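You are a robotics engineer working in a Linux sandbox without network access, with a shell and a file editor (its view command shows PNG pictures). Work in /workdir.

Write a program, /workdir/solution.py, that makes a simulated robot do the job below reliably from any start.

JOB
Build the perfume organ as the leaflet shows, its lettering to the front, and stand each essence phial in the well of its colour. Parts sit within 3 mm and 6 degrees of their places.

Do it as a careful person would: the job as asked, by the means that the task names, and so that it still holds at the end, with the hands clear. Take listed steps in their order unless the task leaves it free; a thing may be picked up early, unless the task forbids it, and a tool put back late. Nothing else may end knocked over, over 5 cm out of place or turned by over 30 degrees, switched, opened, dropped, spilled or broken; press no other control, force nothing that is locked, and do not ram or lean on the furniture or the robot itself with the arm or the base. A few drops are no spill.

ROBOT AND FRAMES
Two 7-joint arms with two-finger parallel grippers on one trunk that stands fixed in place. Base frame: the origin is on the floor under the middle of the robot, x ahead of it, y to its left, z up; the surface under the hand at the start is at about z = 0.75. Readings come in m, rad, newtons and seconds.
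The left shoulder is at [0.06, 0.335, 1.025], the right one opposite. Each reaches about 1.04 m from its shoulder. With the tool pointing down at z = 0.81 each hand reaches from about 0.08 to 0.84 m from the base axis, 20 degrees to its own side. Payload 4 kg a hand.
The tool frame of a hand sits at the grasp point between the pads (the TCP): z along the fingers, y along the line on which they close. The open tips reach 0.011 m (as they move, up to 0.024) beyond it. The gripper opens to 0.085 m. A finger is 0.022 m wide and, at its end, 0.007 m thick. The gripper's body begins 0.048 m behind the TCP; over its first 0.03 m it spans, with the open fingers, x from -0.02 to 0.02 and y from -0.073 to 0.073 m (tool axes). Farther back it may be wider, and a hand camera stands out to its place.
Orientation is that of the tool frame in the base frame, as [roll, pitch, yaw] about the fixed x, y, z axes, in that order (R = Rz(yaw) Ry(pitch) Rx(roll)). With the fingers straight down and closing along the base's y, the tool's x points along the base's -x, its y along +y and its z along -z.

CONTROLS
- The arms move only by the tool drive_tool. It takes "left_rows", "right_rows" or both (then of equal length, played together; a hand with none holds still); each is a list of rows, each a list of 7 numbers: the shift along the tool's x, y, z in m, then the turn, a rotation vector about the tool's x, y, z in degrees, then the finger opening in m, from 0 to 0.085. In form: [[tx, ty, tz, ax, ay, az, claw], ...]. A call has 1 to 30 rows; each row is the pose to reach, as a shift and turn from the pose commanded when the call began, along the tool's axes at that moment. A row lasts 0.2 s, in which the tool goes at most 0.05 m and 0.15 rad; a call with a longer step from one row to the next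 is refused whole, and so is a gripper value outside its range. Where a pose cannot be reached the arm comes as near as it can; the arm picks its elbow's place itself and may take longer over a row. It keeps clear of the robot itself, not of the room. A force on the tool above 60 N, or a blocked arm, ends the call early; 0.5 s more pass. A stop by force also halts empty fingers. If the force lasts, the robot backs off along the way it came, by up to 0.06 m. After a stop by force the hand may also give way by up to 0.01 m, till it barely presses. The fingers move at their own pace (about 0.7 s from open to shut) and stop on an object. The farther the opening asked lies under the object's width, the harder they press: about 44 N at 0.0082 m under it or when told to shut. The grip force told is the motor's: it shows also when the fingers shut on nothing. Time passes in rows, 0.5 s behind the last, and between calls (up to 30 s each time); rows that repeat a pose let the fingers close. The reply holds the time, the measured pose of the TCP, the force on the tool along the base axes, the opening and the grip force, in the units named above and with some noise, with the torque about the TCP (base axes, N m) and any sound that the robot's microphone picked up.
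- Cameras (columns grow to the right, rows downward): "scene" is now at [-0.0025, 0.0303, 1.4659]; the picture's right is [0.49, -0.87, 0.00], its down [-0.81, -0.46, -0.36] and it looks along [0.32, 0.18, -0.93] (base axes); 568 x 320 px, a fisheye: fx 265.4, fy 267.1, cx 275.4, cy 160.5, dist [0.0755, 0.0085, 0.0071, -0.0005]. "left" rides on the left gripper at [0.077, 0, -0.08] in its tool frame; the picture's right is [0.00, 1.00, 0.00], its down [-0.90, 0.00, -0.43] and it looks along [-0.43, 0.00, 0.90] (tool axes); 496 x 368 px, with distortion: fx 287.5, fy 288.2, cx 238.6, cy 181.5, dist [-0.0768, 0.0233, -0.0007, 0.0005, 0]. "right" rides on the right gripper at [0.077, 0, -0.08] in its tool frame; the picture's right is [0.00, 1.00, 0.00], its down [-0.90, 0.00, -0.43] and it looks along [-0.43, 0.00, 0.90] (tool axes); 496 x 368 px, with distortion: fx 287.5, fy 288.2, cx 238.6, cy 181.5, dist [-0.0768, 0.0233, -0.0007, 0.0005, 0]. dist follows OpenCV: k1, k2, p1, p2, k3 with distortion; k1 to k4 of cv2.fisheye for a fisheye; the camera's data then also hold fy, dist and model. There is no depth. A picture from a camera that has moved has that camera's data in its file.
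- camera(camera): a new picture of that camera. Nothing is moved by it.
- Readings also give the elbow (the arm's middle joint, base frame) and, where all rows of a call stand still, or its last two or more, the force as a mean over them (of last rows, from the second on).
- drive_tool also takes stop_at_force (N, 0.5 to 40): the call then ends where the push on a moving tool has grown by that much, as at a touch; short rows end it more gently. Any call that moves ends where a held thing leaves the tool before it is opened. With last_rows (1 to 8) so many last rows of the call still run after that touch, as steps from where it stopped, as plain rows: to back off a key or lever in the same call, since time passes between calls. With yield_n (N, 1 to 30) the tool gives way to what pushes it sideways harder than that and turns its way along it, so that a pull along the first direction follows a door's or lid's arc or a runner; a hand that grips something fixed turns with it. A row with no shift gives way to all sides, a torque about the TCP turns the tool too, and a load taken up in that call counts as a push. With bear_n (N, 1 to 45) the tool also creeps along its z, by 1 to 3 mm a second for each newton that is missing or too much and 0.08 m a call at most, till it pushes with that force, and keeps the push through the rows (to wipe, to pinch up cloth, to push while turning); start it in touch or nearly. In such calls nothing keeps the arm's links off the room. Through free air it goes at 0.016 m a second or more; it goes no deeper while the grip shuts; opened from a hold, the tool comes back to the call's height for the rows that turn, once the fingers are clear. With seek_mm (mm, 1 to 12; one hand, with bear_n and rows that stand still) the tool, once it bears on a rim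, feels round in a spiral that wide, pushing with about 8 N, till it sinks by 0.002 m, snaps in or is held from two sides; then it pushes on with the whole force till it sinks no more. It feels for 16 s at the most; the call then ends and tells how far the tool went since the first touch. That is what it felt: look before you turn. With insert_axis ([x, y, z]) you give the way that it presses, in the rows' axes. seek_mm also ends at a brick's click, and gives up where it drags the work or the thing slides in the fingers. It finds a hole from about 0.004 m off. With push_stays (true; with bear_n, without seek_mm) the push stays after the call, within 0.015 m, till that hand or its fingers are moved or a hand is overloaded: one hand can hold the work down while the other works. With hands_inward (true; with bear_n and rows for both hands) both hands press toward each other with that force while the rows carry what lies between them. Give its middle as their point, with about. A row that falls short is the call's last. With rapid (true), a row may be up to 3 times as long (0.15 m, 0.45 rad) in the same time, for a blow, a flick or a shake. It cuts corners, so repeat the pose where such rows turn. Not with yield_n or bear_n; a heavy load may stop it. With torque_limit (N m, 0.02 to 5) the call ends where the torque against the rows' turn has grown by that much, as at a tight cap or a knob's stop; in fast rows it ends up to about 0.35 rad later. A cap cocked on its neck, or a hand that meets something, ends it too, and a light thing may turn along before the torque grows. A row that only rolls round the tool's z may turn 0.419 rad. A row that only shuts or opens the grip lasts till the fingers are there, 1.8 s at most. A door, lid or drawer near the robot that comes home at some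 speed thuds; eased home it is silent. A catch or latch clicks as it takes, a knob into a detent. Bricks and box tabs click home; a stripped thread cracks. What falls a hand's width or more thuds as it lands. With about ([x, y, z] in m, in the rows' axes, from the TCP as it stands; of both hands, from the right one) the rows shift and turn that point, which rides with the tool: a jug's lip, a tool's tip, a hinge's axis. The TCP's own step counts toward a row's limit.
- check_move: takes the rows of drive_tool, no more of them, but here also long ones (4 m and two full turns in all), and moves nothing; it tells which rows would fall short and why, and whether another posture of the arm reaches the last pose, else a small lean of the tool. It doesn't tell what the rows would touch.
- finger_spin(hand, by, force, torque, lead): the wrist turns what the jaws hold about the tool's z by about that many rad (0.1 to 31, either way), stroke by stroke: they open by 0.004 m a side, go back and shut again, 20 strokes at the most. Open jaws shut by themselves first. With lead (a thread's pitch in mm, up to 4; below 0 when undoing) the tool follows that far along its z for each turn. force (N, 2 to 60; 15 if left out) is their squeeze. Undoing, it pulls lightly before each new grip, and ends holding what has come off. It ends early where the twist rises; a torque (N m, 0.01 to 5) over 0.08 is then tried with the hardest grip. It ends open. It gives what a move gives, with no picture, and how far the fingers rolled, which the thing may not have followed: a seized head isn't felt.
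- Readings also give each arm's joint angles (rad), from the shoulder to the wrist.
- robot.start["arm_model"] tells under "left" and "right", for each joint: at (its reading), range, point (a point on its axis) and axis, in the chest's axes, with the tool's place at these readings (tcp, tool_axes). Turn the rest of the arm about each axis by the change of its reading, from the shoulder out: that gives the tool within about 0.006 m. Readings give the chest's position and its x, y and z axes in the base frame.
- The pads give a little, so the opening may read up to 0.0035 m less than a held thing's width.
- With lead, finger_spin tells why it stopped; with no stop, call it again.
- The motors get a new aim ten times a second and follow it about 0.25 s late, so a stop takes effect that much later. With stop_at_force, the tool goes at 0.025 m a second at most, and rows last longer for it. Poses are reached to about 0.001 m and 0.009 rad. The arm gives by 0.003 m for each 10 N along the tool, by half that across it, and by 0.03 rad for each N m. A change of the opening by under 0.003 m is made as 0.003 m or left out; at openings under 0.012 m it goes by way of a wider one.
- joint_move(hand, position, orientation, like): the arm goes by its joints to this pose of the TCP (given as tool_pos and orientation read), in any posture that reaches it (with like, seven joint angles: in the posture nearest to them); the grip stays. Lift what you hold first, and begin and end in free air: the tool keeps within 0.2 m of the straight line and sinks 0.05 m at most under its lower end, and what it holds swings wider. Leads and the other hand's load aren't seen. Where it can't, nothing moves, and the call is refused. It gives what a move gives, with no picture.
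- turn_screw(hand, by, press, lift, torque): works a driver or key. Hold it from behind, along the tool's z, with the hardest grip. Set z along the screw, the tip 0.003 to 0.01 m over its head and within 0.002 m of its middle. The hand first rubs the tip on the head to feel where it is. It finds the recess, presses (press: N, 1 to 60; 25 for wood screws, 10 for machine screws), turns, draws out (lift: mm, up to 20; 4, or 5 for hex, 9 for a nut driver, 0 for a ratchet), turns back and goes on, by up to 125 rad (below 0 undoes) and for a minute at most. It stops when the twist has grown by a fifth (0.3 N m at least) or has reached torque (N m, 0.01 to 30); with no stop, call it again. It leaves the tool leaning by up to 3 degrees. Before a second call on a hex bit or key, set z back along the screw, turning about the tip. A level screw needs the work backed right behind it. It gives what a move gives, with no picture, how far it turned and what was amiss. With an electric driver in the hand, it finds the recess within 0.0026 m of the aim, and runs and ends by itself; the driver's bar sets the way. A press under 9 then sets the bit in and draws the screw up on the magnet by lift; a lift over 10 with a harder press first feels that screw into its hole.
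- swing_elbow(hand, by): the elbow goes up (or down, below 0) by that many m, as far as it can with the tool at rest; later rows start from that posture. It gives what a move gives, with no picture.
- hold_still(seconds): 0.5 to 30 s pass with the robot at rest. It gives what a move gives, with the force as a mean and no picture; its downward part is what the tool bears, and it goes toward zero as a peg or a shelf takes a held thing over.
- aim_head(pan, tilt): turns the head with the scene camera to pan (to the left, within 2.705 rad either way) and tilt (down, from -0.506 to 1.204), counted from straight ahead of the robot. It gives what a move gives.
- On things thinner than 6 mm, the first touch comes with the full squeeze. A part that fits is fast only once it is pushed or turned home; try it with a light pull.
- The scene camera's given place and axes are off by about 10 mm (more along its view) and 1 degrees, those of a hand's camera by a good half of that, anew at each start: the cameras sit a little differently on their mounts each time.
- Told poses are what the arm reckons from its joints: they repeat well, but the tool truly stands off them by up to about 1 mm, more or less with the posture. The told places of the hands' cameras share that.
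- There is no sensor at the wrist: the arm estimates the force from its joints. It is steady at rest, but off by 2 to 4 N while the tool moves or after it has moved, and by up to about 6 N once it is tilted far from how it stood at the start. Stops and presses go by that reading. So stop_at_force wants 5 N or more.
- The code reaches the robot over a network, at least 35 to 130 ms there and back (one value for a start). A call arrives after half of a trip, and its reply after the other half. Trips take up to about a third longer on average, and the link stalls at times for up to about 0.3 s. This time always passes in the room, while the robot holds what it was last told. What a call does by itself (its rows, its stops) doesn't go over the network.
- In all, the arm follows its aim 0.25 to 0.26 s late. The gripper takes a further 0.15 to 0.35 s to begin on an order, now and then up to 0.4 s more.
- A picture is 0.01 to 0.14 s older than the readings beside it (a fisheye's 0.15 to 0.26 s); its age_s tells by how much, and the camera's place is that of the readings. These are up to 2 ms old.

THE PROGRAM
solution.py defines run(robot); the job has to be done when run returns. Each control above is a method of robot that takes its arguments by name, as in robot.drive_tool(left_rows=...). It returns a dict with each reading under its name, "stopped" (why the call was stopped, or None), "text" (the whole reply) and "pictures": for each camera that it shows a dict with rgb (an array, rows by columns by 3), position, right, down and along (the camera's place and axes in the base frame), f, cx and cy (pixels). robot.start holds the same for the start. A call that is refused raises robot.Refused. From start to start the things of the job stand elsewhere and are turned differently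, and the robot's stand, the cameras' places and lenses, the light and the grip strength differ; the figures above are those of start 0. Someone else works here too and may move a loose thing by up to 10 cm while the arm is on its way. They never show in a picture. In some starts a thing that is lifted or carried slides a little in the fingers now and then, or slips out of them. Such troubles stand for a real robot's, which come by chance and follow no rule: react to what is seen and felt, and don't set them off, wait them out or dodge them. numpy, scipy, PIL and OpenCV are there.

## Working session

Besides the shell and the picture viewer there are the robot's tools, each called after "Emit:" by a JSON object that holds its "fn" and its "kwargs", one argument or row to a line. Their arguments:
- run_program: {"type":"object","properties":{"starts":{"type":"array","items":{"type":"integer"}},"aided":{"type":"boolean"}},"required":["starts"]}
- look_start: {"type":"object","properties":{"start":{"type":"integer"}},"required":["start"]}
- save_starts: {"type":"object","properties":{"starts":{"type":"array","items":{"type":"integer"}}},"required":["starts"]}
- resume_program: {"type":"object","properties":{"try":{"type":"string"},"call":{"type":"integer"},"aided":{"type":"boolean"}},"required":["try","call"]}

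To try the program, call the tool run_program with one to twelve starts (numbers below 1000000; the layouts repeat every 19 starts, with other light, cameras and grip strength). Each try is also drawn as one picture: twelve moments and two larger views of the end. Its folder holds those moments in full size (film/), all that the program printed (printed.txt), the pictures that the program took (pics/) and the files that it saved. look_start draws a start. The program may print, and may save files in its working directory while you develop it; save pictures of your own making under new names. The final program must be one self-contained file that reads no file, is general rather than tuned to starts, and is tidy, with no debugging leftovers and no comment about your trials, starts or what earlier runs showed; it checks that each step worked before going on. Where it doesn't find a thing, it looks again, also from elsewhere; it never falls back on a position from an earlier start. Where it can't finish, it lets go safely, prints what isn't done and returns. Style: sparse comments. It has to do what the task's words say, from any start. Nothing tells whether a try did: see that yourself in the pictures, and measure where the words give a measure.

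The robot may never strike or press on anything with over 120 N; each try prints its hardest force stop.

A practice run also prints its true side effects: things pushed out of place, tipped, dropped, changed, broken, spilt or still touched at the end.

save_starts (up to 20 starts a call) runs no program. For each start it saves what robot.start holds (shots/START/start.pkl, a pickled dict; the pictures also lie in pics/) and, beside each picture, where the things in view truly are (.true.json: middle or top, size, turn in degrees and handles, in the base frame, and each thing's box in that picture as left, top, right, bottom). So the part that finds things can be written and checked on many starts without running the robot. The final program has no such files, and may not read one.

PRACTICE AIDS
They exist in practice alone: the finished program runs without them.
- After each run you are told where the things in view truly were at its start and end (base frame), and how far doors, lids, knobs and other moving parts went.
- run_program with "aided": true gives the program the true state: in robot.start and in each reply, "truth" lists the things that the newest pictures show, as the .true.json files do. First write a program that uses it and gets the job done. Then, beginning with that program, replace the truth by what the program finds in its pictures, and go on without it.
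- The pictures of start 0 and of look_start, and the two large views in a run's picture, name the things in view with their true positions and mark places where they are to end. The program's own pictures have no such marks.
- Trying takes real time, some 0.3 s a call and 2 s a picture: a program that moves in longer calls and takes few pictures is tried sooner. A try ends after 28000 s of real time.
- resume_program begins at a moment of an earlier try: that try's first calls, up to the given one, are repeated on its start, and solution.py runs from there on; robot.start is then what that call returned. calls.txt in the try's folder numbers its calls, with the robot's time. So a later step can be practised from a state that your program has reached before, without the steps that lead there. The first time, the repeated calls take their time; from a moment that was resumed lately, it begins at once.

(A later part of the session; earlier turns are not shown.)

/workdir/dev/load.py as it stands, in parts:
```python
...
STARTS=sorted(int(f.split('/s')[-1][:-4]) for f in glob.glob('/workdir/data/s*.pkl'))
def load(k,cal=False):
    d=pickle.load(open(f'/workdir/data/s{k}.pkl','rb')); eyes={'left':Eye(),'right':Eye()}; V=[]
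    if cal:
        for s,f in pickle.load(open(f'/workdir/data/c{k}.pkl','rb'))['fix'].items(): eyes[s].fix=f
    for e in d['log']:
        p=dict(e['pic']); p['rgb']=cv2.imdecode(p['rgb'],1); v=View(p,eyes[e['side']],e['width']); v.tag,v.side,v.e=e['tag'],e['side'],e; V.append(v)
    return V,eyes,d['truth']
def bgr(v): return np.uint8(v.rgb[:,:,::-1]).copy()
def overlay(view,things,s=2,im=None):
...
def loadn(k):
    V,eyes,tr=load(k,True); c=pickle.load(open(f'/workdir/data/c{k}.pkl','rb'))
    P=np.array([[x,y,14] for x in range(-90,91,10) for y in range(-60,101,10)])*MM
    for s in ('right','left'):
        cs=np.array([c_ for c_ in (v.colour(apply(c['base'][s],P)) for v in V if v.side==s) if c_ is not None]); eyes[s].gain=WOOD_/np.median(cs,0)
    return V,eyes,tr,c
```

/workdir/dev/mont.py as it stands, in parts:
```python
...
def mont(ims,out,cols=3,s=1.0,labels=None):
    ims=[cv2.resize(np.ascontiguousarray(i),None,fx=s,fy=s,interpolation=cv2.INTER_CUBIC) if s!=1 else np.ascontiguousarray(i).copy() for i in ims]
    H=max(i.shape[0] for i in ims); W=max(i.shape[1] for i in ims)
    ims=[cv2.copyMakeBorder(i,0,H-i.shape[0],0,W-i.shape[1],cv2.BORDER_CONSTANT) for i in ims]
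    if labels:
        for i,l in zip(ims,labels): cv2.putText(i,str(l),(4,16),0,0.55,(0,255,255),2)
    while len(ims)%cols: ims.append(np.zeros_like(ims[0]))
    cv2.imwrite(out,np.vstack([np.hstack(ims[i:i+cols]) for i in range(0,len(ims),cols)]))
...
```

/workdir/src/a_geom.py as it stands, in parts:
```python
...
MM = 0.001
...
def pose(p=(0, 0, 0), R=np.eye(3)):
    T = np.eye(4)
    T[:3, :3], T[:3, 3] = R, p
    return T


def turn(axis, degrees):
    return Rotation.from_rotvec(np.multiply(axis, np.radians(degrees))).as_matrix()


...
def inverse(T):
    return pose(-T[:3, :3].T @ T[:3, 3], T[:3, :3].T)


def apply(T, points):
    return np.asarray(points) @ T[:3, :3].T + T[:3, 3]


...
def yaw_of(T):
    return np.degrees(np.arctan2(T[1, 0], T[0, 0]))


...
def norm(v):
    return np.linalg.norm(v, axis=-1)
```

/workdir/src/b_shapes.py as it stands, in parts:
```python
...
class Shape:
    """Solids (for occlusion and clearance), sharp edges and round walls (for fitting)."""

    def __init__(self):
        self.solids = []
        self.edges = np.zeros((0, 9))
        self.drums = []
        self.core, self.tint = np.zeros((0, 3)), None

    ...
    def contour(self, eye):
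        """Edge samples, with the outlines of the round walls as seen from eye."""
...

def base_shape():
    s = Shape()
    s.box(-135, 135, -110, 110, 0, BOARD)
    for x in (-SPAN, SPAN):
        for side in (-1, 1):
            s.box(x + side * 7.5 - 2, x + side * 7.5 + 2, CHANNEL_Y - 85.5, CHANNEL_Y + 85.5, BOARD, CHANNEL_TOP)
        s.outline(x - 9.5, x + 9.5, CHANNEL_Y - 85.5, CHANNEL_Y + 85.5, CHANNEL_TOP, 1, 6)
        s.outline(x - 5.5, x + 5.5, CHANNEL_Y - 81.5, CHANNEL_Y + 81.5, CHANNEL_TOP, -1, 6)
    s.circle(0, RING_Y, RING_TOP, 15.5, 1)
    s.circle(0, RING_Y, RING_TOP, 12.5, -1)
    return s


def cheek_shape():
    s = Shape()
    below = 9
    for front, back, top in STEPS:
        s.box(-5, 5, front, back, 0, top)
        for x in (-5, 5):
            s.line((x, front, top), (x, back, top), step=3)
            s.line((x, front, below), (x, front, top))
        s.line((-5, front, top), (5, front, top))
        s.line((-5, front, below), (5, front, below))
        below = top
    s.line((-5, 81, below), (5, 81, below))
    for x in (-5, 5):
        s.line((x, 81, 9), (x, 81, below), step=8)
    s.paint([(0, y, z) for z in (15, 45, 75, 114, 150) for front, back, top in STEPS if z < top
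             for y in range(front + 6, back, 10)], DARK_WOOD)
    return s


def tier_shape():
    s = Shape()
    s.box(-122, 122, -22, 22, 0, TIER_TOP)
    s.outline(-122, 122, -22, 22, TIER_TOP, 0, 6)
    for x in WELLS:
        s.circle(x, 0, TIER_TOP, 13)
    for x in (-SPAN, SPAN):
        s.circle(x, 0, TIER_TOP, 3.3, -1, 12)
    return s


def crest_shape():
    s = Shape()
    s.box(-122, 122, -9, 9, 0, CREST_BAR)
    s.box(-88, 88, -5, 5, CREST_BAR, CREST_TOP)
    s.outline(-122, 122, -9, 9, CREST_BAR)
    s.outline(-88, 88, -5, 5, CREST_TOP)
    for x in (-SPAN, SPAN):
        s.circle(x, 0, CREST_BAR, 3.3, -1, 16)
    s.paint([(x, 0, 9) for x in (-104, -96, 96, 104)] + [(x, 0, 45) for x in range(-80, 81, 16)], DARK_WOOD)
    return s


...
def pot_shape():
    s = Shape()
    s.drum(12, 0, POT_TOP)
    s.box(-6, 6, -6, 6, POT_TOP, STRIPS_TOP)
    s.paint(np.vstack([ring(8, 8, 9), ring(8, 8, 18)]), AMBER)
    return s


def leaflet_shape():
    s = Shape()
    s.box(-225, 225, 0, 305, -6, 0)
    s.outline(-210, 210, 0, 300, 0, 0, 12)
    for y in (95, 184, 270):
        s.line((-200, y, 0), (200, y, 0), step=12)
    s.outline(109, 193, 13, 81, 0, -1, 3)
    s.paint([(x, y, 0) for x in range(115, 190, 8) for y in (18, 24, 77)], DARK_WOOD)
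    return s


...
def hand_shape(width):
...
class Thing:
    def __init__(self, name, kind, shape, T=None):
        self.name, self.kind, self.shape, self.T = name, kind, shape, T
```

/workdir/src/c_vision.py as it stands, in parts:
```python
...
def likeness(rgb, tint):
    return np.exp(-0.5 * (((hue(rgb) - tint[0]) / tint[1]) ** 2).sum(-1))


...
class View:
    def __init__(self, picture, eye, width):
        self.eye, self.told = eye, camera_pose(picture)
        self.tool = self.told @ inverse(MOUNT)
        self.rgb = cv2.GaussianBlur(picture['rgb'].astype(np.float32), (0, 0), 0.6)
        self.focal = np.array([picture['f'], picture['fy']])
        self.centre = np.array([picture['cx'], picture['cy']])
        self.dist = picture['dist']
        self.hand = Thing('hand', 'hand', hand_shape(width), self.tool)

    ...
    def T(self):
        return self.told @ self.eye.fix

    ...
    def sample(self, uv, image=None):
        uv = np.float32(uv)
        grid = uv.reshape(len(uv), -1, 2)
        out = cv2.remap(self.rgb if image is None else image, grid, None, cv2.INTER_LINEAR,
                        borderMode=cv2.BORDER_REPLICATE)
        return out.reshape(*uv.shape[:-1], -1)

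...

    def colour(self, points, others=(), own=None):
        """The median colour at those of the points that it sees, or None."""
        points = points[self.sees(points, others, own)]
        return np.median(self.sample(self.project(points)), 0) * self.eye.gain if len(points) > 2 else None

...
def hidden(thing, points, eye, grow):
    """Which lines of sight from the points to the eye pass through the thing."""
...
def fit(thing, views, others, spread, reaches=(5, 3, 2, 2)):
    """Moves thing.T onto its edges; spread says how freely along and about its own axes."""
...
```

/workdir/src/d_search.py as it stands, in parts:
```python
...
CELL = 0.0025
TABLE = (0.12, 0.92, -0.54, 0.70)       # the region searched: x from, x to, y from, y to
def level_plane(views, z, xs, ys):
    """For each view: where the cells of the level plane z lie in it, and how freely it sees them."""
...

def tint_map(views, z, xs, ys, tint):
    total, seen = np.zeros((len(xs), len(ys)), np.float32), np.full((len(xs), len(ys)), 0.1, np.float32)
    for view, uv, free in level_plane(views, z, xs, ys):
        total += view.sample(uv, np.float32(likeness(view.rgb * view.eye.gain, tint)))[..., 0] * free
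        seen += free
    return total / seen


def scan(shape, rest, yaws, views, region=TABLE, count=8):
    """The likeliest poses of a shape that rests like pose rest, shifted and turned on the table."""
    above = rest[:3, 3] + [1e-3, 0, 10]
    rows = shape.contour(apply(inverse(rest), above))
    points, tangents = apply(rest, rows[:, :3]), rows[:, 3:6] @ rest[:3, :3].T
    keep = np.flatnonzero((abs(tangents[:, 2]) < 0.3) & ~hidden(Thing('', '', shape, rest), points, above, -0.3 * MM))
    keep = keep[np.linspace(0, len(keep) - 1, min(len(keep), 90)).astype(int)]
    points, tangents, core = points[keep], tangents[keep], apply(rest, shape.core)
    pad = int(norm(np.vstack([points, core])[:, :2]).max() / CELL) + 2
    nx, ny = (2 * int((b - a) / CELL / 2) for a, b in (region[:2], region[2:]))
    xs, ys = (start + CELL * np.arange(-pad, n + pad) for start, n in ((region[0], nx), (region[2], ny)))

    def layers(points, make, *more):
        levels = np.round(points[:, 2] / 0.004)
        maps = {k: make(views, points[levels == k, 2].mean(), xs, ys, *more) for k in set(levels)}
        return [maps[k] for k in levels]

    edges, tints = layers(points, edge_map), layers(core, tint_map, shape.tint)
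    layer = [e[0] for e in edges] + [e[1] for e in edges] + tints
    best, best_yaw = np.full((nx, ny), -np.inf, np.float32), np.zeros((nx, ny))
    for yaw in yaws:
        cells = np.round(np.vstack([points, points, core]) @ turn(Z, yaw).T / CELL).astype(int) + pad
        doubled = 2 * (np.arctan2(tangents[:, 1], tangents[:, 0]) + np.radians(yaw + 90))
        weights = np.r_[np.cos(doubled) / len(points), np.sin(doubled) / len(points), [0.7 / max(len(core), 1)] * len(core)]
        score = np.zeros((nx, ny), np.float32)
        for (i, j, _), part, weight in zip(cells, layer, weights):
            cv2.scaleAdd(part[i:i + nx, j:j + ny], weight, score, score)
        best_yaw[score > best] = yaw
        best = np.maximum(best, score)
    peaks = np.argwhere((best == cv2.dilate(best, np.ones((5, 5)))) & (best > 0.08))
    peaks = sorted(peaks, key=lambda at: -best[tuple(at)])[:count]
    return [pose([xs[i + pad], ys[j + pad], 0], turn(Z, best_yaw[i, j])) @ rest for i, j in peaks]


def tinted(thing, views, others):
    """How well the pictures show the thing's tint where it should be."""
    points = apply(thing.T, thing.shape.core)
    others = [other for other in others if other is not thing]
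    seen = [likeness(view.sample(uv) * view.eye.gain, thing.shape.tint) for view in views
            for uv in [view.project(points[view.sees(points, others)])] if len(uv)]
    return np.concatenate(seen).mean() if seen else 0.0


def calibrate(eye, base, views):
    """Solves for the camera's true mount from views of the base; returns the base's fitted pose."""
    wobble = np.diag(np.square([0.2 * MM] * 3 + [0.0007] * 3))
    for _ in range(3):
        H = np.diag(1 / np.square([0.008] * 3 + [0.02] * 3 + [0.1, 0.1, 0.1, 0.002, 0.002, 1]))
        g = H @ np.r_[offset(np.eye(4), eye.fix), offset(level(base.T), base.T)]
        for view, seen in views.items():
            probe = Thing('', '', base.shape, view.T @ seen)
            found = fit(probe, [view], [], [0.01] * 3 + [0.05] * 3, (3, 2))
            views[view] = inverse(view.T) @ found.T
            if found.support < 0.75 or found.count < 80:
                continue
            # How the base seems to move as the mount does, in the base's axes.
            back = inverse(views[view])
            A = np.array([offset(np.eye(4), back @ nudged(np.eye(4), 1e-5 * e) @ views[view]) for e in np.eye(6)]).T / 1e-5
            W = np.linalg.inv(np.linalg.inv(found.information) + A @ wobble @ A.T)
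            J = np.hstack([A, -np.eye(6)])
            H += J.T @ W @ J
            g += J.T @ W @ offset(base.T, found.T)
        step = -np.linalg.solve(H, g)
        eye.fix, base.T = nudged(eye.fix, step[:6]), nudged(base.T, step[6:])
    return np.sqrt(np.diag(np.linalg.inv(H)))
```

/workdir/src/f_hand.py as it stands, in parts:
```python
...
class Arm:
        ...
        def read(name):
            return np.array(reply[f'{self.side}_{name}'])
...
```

View /workdir/start0/pics/000_scene.png

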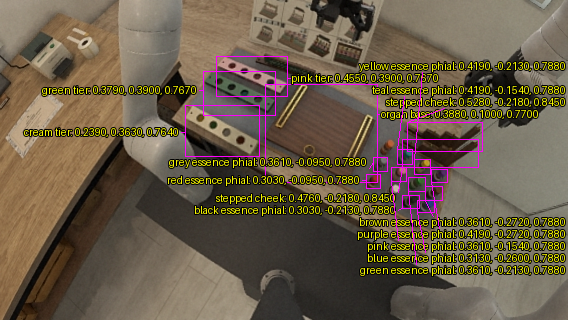

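```bash
cd /workdir; cat dev/mont.py; ls runs | tail -30; ls shots; python3 - <<'E'
exec(open('dev/load.py').read())
V,eyes,tr,c=loadn(39)
print([ (v.side[0],v.tag) for v in V])
for k,t in tr.items(): print(k,t)
ims=[bgr(v) for v in V if v.tag in('survey','ahead')]
rows=[np.hstack(ims[i:i+4]) for i in (0,5)]
cv2.imwrite('v/a.png',np.vstack(rows))
E
```

```text
import cv2,pickle,numpy as np,sys,glob
def mont(ims,out,cols=3,s=1.0,labels=None):
    ims=[cv2.resize(np.ascontiguousarray(i),None,fx=s,fy=s,interpolation=cv2.INTER_CUBIC) if s!=1 else np.ascontiguousarray(i).copy() for i in ims]
    H=max(i.shape[0] for i in ims); W=max(i.shape[1] for i in ims)
    ims=[cv2.copyMakeBorder(i,0,H-i.shape[0],0,W-i.shape[1],cv2.BORDER_CONSTANT) for i in ims]
    if labels:
        for i,l in zip(ims,labels): cv2.putText(i,str(l),(4,16),0,0.55,(0,255,255),2)
    while len(ims)%cols: ims.append(np.zeros_like(ims[0]))
    cv2.imwrite(out,np.vstack([np.hstack(ims[i:i+cols]) for i in range(0,len(ims),cols)]))
if __name__=='__main__':
    out,cols,s=sys.argv[1],int(sys.argv[2]),float(sys.argv[3]); fs=sys.argv[4:]
    ims=[pickle.load(open(f,'rb'))['rgb'][:,:,::-1] if f.endswith('pkl') else cv2.imread(f) for f in fs]
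    mont(ims,out,cols,s,[f.split('/')[-1][:-4] for f in fs])
002_start0
003_start1
004_start0
005_start0
007_start19
007_start22
008_start19
008_start22
008_start30
009_start39
009_start40
009_start42
009_start44
009_start46
009_start47
009_start48
009_start50
009_start51
009_start52
009_start54
009_start56
0
1
10
11
12
13
14
15
16
17
18
2
3
4
5
6
7
8
9
[('r', 'survey'), ('r', 'survey'), ('r', 'survey'), ('r', 'survey'), ('r', 'ahead'), ('r', 'high'), ('r', 'high'), ('r', 'high'), ('r', 'high'), ('r', 'close'), ('r', 'close'), ('r', 'close'), ('r', 'close'), ('l', 'survey'), ('l', 'survey'), ('l', 'survey'), ('l', 'survey'), ('l', 'ahead'), ('l', 'high'), ('l', 'high'), ('l', 'high'), ('l', 'high'), ('l', 'close'), ('l', 'close'), ('l', 'close'), ('l', 'close')]
organ base0 {'name': 'organ base', 'centre': [0.469, -0.009, 0.77], 'size': [0.27, 0.22, 0.023], 'yaw': 83.0, 'tilt': 0, 'foot_top_z': [0.759, 0.782]}
stepped cheek1 {'name': 'stepped cheek', 'centre': [0.506, -0.324, 0.845], 'size': [0.01, 0.162, 0.172], 'yaw': 180.0, 'tilt': 0, 'foot_top_z': [0.759, 0.931]}
stepped cheek2 {'name': 'stepped cheek', 'centre': [0.558, -0.324, 0.845], 'size': [0.01, 0.162, 0.172], 'yaw': 180.0, 'tilt': 0, 'foot_top_z': [0.759, 0.931]}
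green tier3 {'name': 'green tier', 'centre': [0.41, 0.284, 0.767], 'size': [0.244, 0.044, 0.017], 'yaw': -90.0, 'tilt': 0, 'foot_top_z': [0.759, 0.776]}
brown essence phial4 {'name': 'brown essence phial', 'centre': [0.391, -0.378, 0.788], 'size': [0.025, 0.025, 0.058], 'yaw': -69.0, 'tilt': 0, 'foot_top_z': [0.759, 0.817]}
black essence phial5 {'name': 'black essence phial', 'centre': [0.333, -0.319, 0.788], 'size': [0.025, 0.025, 0.058], 'yaw': -134.0, 'tilt': 0, 'foot_top_z': [0.759, 0.817]}
teal essence phial6 {'name': 'teal essence phial', 'centre': [0.449, -0.26, 0.788], 'size': [0.025, 0.025, 0.058], 'yaw': -43.0, 'tilt': 0, 'foot_top_z': [0.759, 0.817]}
grey essence phial7 {'name': 'grey essence phial', 'centre': [0.4, -0.208, 0.788], 'size': [0.025, 0.025, 0.058], 'yaw': 139.0, 'tilt': 0, 'foot_top_z': [0.759, 0.817]}
pink tier8 {'name': 'pink tier', 'centre': [0.486, 0.284, 0.767], 'size': [0.244, 0.044, 0.017], 'yaw': -90.0, 'tilt': 0, 'foot_top_z': [0.759, 0.776]}
red essence phial9 {'name': 'red essence phial', 'centre': [0.333, -0.201, 0.788], 'size': [0.025, 0.025, 0.058], 'yaw': -160.0, 'tilt': 0, 'foot_top_z': [0.759, 0.817]}
purple essence phial10 {'name': 'purple essence phial', 'centre': [0.449, -0.378, 0.788], 'size': [0.025, 0.025, 0.058], 'yaw': -17.0, 'tilt': 0, 'foot_top_z': [0.759, 0.817]}
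pink essence phial11 {'name': 'pink essence phial', 'centre': [0.391, -0.26, 0.788], 'size': [0.025, 0.025, 0.058], 'yaw': -95.0, 'tilt': 0, 'foot_top_z': [0.759, 0.817]}
blue essence phial12 {'name': 'blue essence phial', 'centre': [0.333, -0.378, 0.788], 'size': [0.025, 0.025, 0.058], 'yaw': -121.0, 'tilt': 0, 'foot_top_z': [0.759, 0.817]}
cream tier13 {'name': 'cream tier', 'centre': [0.334, 0.284, 0.767], 'size': [0.244, 0.044, 0.017], 'yaw': -90.0, 'tilt': 0, 'foot_top_z': [0.759, 0.776]}
yellow essence phial14 {'name': 'yellow essence phial', 'centre': [0.452, -0.306, 0.788], 'size': [0.025, 0.025, 0.058], 'yaw': 68.0, 'tilt': 0, 'foot_top_z': [0.759, 0.817]}
green essence phial15 {'name': 'green essence phial', 'centre': [0.391, -0.319, 0.788], 'size': [0.025, 0.025, 0.058], 'yaw': -82.0, 'tilt': 0, 'foot_top_z': [0.759, 0.817]}
organ base0.47 {'name': 'organ base', 'centre': [0.469, -0.009, 0.77], 'size': [0.27, 0.22, 0.023], 'yaw': 83.0, 'tilt': 0, 'foot_top_z': [0.759, 0.782]}
stepped cheek0.51 {'name': 'stepped cheek', 'centre': [0.506, -0.324, 0.845], 'size': [0.01, 0.162, 0.172], 'yaw': 180.0, 'tilt': 0, 'foot_top_z': [0.759, 0.931]}
stepped cheek0.56 {'name': 'stepped cheek', 'centre': [0.558, -0.324, 0.845], 'size': [0.01, 0.162, 0.172], 'yaw': 180.0, 'tilt': 0, 'foot_top_z': [0.759, 0.931]}
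green tier0.41 {'name': 'green tier', 'centre': [0.41, 0.284, 0.767], 'size': [0.244, 0.044, 0.017], 'yaw': -90.0, 'tilt': 0, 'foot_top_z': [0.759, 0.776]}
brown essence phial0.39 {'name': 'brown essence phial', 'centre': [0.391, -0.378, 0.788], 'size': [0.025, 0.025, 0.058], 'yaw': -69.0, 'tilt': 0, 'foot_top_z': [0.759, 0.817]}
black essence phial0.33 {'name': 'black essence phial', 'centre': [0.333, -0.319, 0.788], 'size': [0.025, 0.025, 0.058], 'yaw': -134.0, 'tilt': 0, 'foot_top_z': [0.759, 0.817]}
teal essence phial0.45 {'name': 'teal essence phial', 'centre': [0.449, -0.26, 0.788], 'size': [0.025, 0.025, 0.058], 'yaw': -43.0, 'tilt': 0, 'foot_top_z': [0.759, 0.817]}
grey essence phial0.4 {'name': 'grey essence phial', 'centre': [0.4, -0.208, 0.788], 'size': [0.025, 0.025, 0.058], 'yaw': 139.0, 'tilt': 0, 'foot_top_z': [0.759, 0.817]}
pink tier0.49 {'name': 'pink tier', 'centre': [0.486, 0.284, 0.767], 'size': [0.244, 0.044, 0.017], 'yaw': -90.0, 'tilt': 0, 'foot_top_z': [0.759, 0.776]}
red essence phial0.33 {'name': 'red essence phial', 'centre': [0.333, -0.201, 0.788], 'size': [0.025, 0.025, 0.058], 'yaw': -160.0, 'tilt': 0, 'foot_top_z': [0.759, 0.817]}
purple essence phial0.45 {'name': 'purple essence phial', 'centre': [0.449, -0.378, 0.788], 'size': [0.025, 0.025, 0.058], 'yaw': -17.0, 'tilt': 0, 'foot_top_z': [0.759, 0.817]}
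pink essence phial0.39 {'name': 'pink essence phial', 'centre': [0.391, -0.26, 0.788], 'size': [0.025, 0.025, 0.058], 'yaw': -95.0, 'tilt': 0, 'foot_top_z': [0.759, 0.817]}
blue essence phial0.33 {'name': 'blue essence phial', 'centre': [0.333, -0.378, 0.788], 'size': [0.025, 0.025, 0.058], 'yaw': -121.0, 'tilt': 0, 'foot_top_z': [0.759, 0.817]}
cream tier0.33 {'name': 'cream tier', 'centre': [0.334, 0.284, 0.767], 'size': [0.244, 0.044, 0.017], 'yaw': -90.0, 'tilt': 0, 'foot_top_z': [0.759, 0.776]}
yellow essence phial0.45 {'name': 'yellow essence phial', 'centre': [0.452, -0.306, 0.788], 'size': [0.025, 0.025, 0.058], 'yaw': 68.0, 'tilt': 0, 'foot_top_z': [0.759, 0.817]}
green essence phial0.39 {'name': 'green essence phial', 'centre': [0.391, -0.319, 0.788], 'size': [0.025, 0.025, 0.058], 'yaw': -82.0, 'tilt': 0, 'foot_top_z': [0.759, 0.817]}
```

View /workdir/v/a.png

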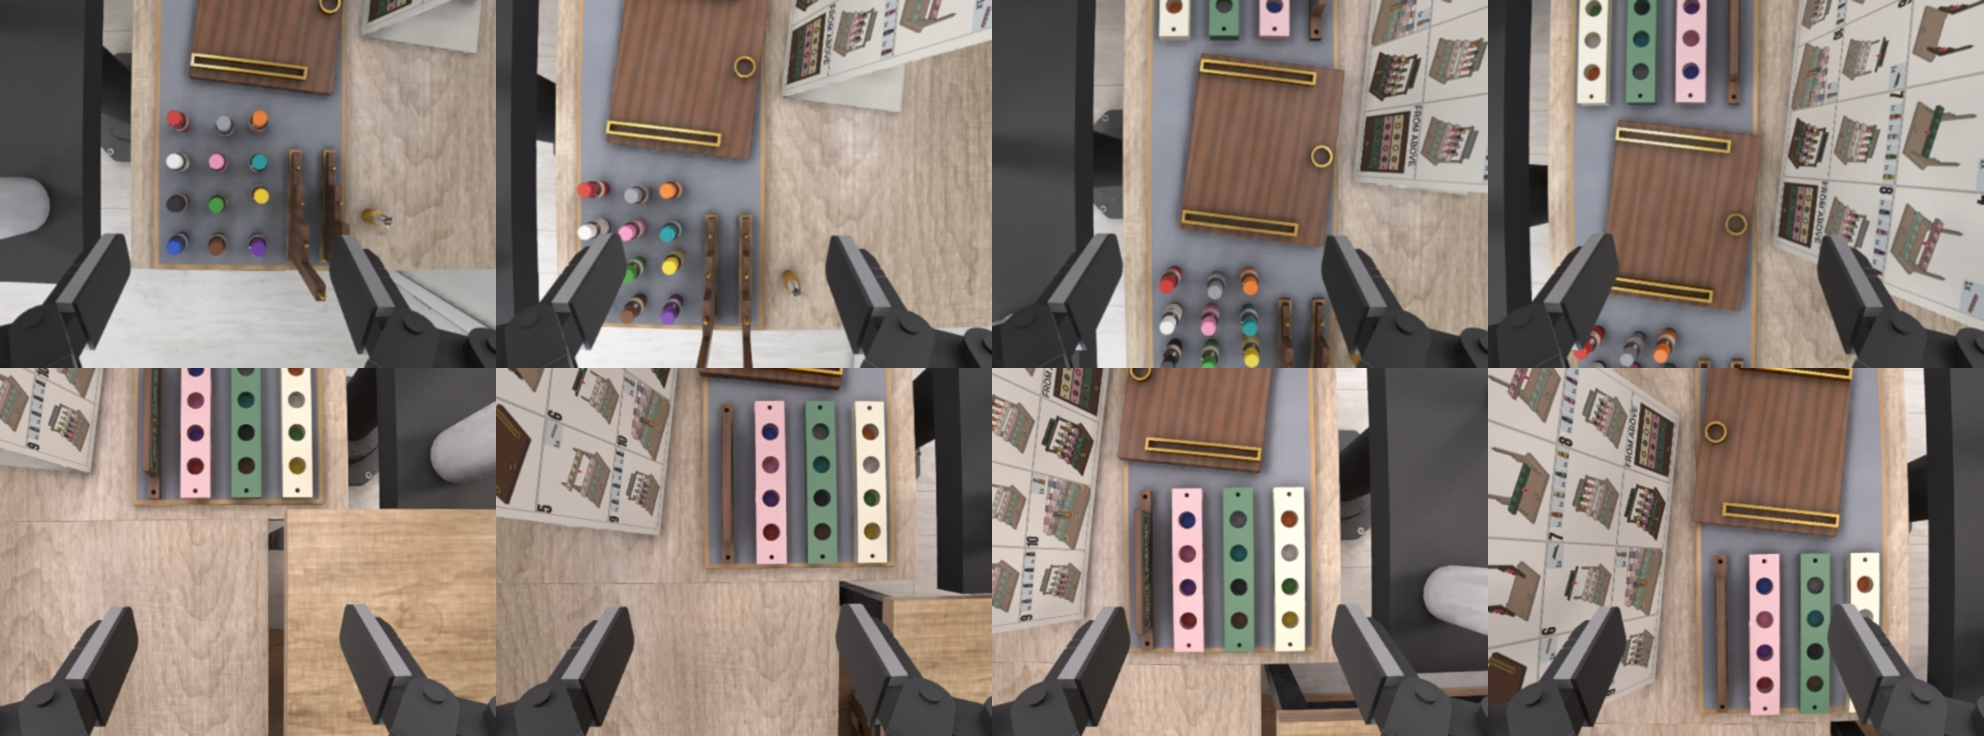

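```bash
cd /workdir; python3 - <<'E'
import re
s=open('src/d_search.py').read()
a=s.index('def tint_map'); b=s.index('def tinted')
new='''def tint_map(views, z, xs, ys, tint):
    total, seen = np.zeros((len(xs), len(ys)), np.float32), np.full((len(xs), len(ys)), 0.1, np.float32)
    for view, uv, free in level_plane(views, z, xs, ys):
        total += view.sample(uv, view.likeness(tint))[..., 0] * free
        seen += free
    return total / seen


def scan(shape, rest, views, region, yaws=None):
    """The likely poses, best first, of a shape that rests like pose rest, shifted and turned on the table."""
    above = rest[:3, 3] + [1e-3, 0, 10]
    rows = shape.contour(apply(inverse(rest), above))
    points, tangents = apply(rest, rows[:, :3]), rows[:, 3:6] @ rest[:3, :3].T
    keep = np.flatnonzero((abs(tangents[:, 2]) < 0.3) & ~hidden(Thing(shape, rest), points, above, -0.3 * MM))
    keep = keep[np.linspace(0, len(keep) - 1, min(len(keep), 90)).astype(int)]
    points, tangents, core = points[keep], tangents[keep], apply(rest, shape.core)
    pad = int(norm(np.vstack([points, core])[:, :2]).max() / CELL) + 2
    nx, ny = (2 * int((b - a) / CELL / 2) for a, b in (region[:2], region[2:]))
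    xs, ys = (start + CELL * np.arange(-pad, n + pad) for start, n in ((region[0], nx), (region[2], ny)))

    def layers(points, make, *more):
        levels = np.round(points[:, 2] / 0.005)
        maps = {k: make(views, points[levels == k, 2].mean(), xs, ys, *more) for k in set(levels)}
        return [maps[k] for k in levels]

    def gather(points, maps, weights):
        total = np.zeros((nx, ny), np.float32)
        for (i, j, _), part, weight in zip(np.round(points / CELL).astype(int) + pad, maps, weights):
            cv2.scaleAdd(part[i:i + nx, j:j + ny], weight / len(points), total, total)
        return total

    (along, askew), tints = zip(*layers(points, edge_map)), layers(core, tint_map, shape.tint)
    best, best_yaw = np.zeros((nx, ny), np.float32), np.zeros((nx, ny))
    for yaw in shape.yaws if yaws is None else yaws:
        R = turn(Z, yaw).T
        doubled = 2 * (np.arctan2(tangents[:, 1], tangents[:, 0]) + np.radians(yaw + 90))
        score = gather(points @ R, along, np.cos(doubled)) + gather(points @ R, askew, np.sin(doubled))
        if len(core):
            score *= np.minimum(0.1 + 2 * gather(core @ R, tints, np.ones(len(core))), 1)
        best_yaw[score > best] = yaw
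        best = np.maximum(best, score)
    peaks = np.argwhere((best == cv2.dilate(best, np.ones((5, 5)))) & (best > 0.06))
    return [pose([xs[i + pad], ys[j + pad], 0], turn(Z, best_yaw[i, j])) @ rest
            for i, j in sorted(peaks, key=lambda at: -best[tuple(at)])[:100]]


'''
s=s[:a]+new+s[b:]
s=s.replace("probe = Thing('', '', base.shape, view.T @ seen)","probe = Thing(base.shape, view.T @ seen)")
open('src/d_search.py','w').write(s)

s=open('src/c_vision.py').read()
s=s.replace("Thing('hand', 'hand', hand_shape(width), self.tool)","Thing(hand_shape(width), self.tool)\n        self.tints = {}")
s=s.replace('''    def colour(self, points''','''    def likeness(self, tint):
        if tint not in self.tints:
            self.tints[tint] = np.float32(likeness(self.rgb * self.eye.gain, tint))
        return self.tints[tint]

    def colour(self, points''')
open('src/c_vision.py','w').write(s)

s=open('src/b_shapes.py').read()
s=s.replace('''    def __init__(self):
        self.solids = []''','''    def __init__(self, yaws=(0,)):
        self.yaws = yaws        # the turns on the table that look different
        self.solids = []''')
s=s.replace('''def base_shape():
    s = Shape()''','''def base_shape():
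    s = Shape(range(0, 360, 2))''')
s=s.replace('''def cheek_shape():
    s = Shape()''','''def cheek_shape():
    s = Shape(range(0, 360, 2))''')
s=s.replace('''def tier_shape():
    s = Shape()''','''def tier_shape():
    s = Shape(range(0, 180, 2))''')
s=s.replace('''def crest_shape():
    s = Shape()''','''def crest_shape():
    s = Shape(range(0, 180, 2))''')
s=s.replace('''def leaflet_shape():
    s = Shape()''','''def leaflet_shape():
    s = Shape(range(-150, -30, 2))''')
s=s.replace('''    def __init__(self, name, kind, shape, T=None):
        self.name, self.kind, self.shape, self.T = name, kind, shape, T''','''    def __init__(self, shape, T=None, name=''):
        self.shape, self.T, self.name = shape, T, name''')
open('src/b_shapes.py','w').write(s)
E
cat > dev/t_scan.py <<'E'
exec(open('dev/load.py').read())
SP=[.01,.01,.006,.1,.1,.05]
for kind,sh,n,sp,rest in (('cheek',cheek_shape(),6,[.01,.01,.003,.005,.02,.05],pose([0,0,.757])),('crest',crest_shape(),4,SP,pose([0,0,.757])),('pot',pot_shape(),6,[.01,.01,.006,.001,.001,1e-4],pose([0,0,.753]))):
  if kind not in sys.argv[1]: continue
  for k in [int(a) for a in sys.argv[2:]] or STARTS:
        V,eyes,tr,c=loadn(k); views=[v for v in V if v.tag!='close']
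        t0=time.time(); C=scan(sh,rest,views,TABLE)[:n]; t1=time.time()
        F=[fit(Thing(sh,T),views,[],sp) for T in C]
        o=[]
        for f in F:
            cen=apply(f.T,[0,0,0])
            m=[t for t in tr.values() if kind in t['name'] and norm(np.array(t['centre'][:2])-cen[:2])<.006]; ti=tinted(Thing(sh,f.T),views,[])
            o.append('%s%.2f/%.2f'%('*' if m else '',f.support,ti)+('(%.2f,%.2f,%.0f,%.0f)'%(*cen[:2],cen[2]*1000-759,yaw_of(f.T)) if kind!='cheek' and len(o)<2 else ''))
        print(k,kind,'%.1f'%(t1-t0),*o)
E
(python3 dev/t_scan.py cheek > v/o1.txt &  python3 dev/t_scan.py crest,pot > v/o2.txt; wait); cat v/o1.txt v/o2.txt
```

```text
19 cheek 7.1 *0.76/0.68 *0.75/0.69 0.47/0.57 0.28/0.32 0.29/0.42 0.43/0.34
22 cheek 6.7 *0.72/0.55 0.34/0.57 *0.67/0.67 0.38/0.39 0.58/0.65 0.44/0.65
30 cheek 6.6 0.65/0.51 0.70/0.53 0.62/0.44 *0.84/0.61 0.46/0.40 0.72/0.49
39 cheek 6.6 0.69/0.38 0.80/0.38 *0.83/0.62 0.68/0.35 *0.77/0.66 0.78/0.44
40 cheek 6.4 *0.77/0.57 *0.70/0.61 0.48/0.46 0.54/0.17 0.56/0.19 0.27/0.34
42 cheek 6.7 *0.72/0.63 0.53/0.40 0.30/0.38 0.44/0.31 *0.67/0.72 0.34/0.41
44 cheek 6.8 *0.65/0.60 0.62/0.51 0.29/0.53 0.51/0.44 0.63/0.64 0.71/0.68
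46 cheek 6.7 *0.72/0.54 *0.74/0.64 0.26/0.37 0.29/0.37 0.48/0.46 0.47/0.47
47 cheek 6.5 0.57/0.54 0.71/0.60 *0.77/0.60 0.70/0.60 0.69/0.67 0.41/0.54
48 cheek 6.8 *0.62/0.57 *0.61/0.71 0.27/0.40 0.30/0.33 0.30/0.32 0.29/0.35
50 cheek 6.9 *0.69/0.63 *0.66/0.68 0.44/0.49 0.27/0.36 0.27/0.33 0.30/0.33
51 cheek 6.8 *0.69/0.57 0.48/0.60 0.30/0.52 0.43/0.53 *0.69/0.67 0.60/0.49
52 cheek 6.8 *0.78/0.49 *0.77/0.65 0.30/0.42 0.31/0.38 0.32/0.34 0.23/0.49
54 cheek 6.1 0.42/0.22 *0.63/0.63 0.58/0.25 0.51/0.32 0.38/0.49 0.34/0.25
56 cheek 7.1 *0.73/0.67 *0.73/0.66 0.26/0.41 0.26/0.37 0.42/0.55 0.25/0.38
19 crest 3.6 0.79/0.40(0.54,0.29,-0,95) 0.57/0.37(0.54,0.28,-2,95) 0.48/0.30 0.36/0.27
22 crest 3.4 0.64/0.39(0.66,0.33,-1,90) 0.31/0.41(0.45,0.04,-2,84) 0.45/0.31 0.33/0.33
30 crest 3.6 0.78/0.38(0.57,0.29,-0,90) 0.46/0.36(0.58,-0.52,-1,111) 0.44/0.39 0.53/0.57
39 crest 3.5 0.50/0.53(0.62,-0.53,-4,113) 0.76/0.53(0.55,0.28,-1,90) 0.54/0.51 0.57/0.60
40 crest 3.4 0.81/0.42(0.54,0.37,-0,85) 0.81/0.42(0.54,0.37,-0,85) 0.32/0.24 0.33/0.25
42 crest 3.3 0.48/0.48(0.55,0.17,-10,92) 0.48/0.48(0.55,0.17,-10,92) 0.29/0.32 0.28/0.38
44 crest 3.3 0.47/0.53(0.65,-0.53,-5,115) 0.48/0.69(0.63,-0.50,2,116) 0.49/0.70 0.49/0.70
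46 crest 3.4 0.78/0.26(0.63,0.37,-1,80) 0.38/0.32(0.48,-0.02,-3,0) 0.38/0.24 0.30/0.32
47 crest 3.4 0.50/0.59(0.37,0.65,-15,90) 0.51/0.59(0.65,-0.53,-3,118) 0.51/0.68 0.51/0.59
48 crest 3.5 0.73/0.44(0.62,0.44,-2,90) 0.30/0.32(0.49,0.03,-3,179) 0.34/0.31 0.42/0.36
50 crest 3.6 0.75/0.43(0.52,0.43,-1,88) 0.33/0.36(0.38,0.03,-1,179) 0.31/0.31 0.34/0.37
51 crest 3.4 0.31/0.51(0.65,-0.53,-1,116) 0.38/0.49(0.65,-0.53,7,115) 0.36/0.52 0.37/0.54
52 crest 3.3 0.78/0.41(0.69,0.39,0,90) 0.35/0.39(0.53,0.03,-1,-0) 0.34/0.33 0.49/0.29
54 crest 3.3 0.72/0.49(0.52,0.34,-1,90) 0.33/0.30(0.58,-0.45,-3,112) 0.32/0.28 0.30/0.42
56 crest 3.3 0.73/0.50(0.49,0.39,1,92) 0.53/0.54(0.49,0.41,-3,92) 0.58/0.53 0.32/0.30
19 pot 1.5 0.66/0.08(0.30,0.10,4,-0) 0.92/0.58(0.62,-0.06,-9,0) 0.33/0.19 0.33/0.18 0.36/0.07 0.32/0.22
22 pot 1.5 0.45/0.25(0.45,0.41,-11,-0) 0.66/0.14(0.57,-0.05,-7,0) 0.91/0.54 0.40/0.29 0.37/0.26 0.47/0.05
30 pot 1.5 0.68/0.09(0.42,0.10,4,0) 0.45/0.18(0.35,0.37,-14,-0) 0.98/0.67 0.34/0.28 0.39/0.25 0.44/0.05
39 pot 1.5 0.53/0.17(0.33,0.36,-13,0) 0.65/0.05(0.55,-0.02,7,0) 0.94/0.59 0.32/0.24 0.42/0.06 0.35/0.22
40 pot 1.5 0.62/0.12(0.30,0.05,3,-0) 0.43/0.14(0.23,0.27,-16,0) 0.37/0.26 0.36/0.23 0.33/0.25 0.35/0.20
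42 pot 1.5 0.49/0.15(0.28,0.05,-4,-0) 0.35/0.26(0.47,-0.06,-12,0) 0.33/0.27 0.82/0.57 0.32/0.25 0.34/0.21
44 pot 1.6 0.38/0.17(0.40,0.36,-12,0) 0.63/0.08(0.46,0.11,3,0) 0.92/0.68 0.31/0.23 0.36/0.05 0.36/0.22
46 pot 1.5 0.69/0.09(0.40,0.10,4,-0) 0.42/0.13(0.40,0.47,-12,0) 0.86/0.61 0.35/0.25 0.34/0.24 0.41/0.04
47 pot 1.4 0.51/0.17(0.35,0.38,-12,-0) 0.62/0.14(0.35,-0.00,6,-0) 0.34/0.28 0.31/0.28 0.33/0.30 0.34/0.22
48 pot 1.4 0.64/0.09(0.40,0.15,5,-0) 0.51/0.27(0.32,0.14,-20,-0) 0.80/0.52 0.37/0.25 0.36/0.24 0.34/0.16
50 pot 1.5 0.96/0.58(0.21,0.15,-8,-0) 0.58/0.13(0.30,0.15,-7,-0) 0.40/0.10 0.38/0.22 0.39/0.05 0.35/0.22
51 pot 1.4 0.44/0.16(0.41,0.38,-12,-0) 0.55/0.11(0.40,0.00,-1,0) 0.92/0.52 0.34/0.28 0.31/0.28 0.32/0.25
52 pot 1.5 0.70/0.09(0.45,0.15,3,-0) 0.42/0.12(0.45,0.52,-13,-0) 0.89/0.51 0.36/0.28 0.37/0.25 0.46/0.06
54 pot 1.4 0.56/0.15(0.30,0.05,1,-0) 0.44/0.10(0.30,0.42,-13,0) 0.32/0.25 0.73/0.61 0.32/0.28 0.31/0.29
56 pot 1.5 0.58/0.14(0.27,0.05,-6,0) 0.45/0.10(0.27,0.41,-10,-0) 0.97/0.67 0.37/0.24 0.38/0.28 0.36/0.23
```

```bash
cd /workdir; python3 - <<'E'
exec(open('dev/load.py').read())
ims=[]
for k in (30,44,47):
    V,eyes,tr,c=loadn(k); views=[v for v in V if v.tag!='close']; sh=cheek_shape()
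    C=scan(sh,pose([0,0,.757]),views,TABLE)[:6]; th=[Thing(sh,T) for T in C]
    for t in th: f=fit(t,views,[],[.01,.01,.003,.005,.02,.05]); print(k,t.T[:3,3],yaw_of(t.T),f.support,f.count)
    ims+=[overlay(V[i],th,1) for i in (0,1,4)]
mont(ims,'v/a.png',3)
E
```

```text
30 [ 0.61 -0.45  0.75] 26.16853694682315 0.6480942356193231 180
30 [ 0.62 -0.45  0.76] 30.284774145703164 0.6962429163475593 167
30 [ 0.6  -0.44  0.76] 27.204586800794765 0.6230940818975722 197
30 [ 0.58 -0.32  0.76] -179.76185875655207 0.8388313601739431 764
30 [ 0.58 -0.51  0.76] 18.45248974858167 0.4567120757788738 164
30 [ 0.64 -0.51  0.76] 27.35681916870976 0.7205570475230006 147
44 [ 0.63 -0.32  0.76] -179.8296675390932 0.6524480233966539 857
44 [ 0.6  -0.43  0.76] 28.098272238049862 0.618152525107374 202
44 [ 0.66 -0.43  0.76] 35.215387583806105 0.2941795204482383 286
44 [ 0.59 -0.43  0.76] 25.49900687272761 0.5144393324928016 245
44 [ 0.66 -0.45  0.76] 31.13049434950897 0.6300764500209298 244
44 [ 0.67 -0.47  0.76] 31.085528445415 0.705893084467641 203
47 [ 0.61 -0.44  0.76] 27.386028611662336 0.5684424251075683 246
47 [ 0.62 -0.47  0.76] 27.57171646391648 0.7136974933103741 191
47 [ 0.58 -0.32  0.76] -179.58360469188594 0.7709770822733023 917
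47 [ 0.63 -0.48  0.76] 27.778834315231624 0.703260682266334 174
47 [ 0.65 -0.52  0.76] 27.93026943323484 0.6894381094700212 157
47 [ 0.63 -0.49  0.76] 23.81454766870581 0.4069518382157916 174
```

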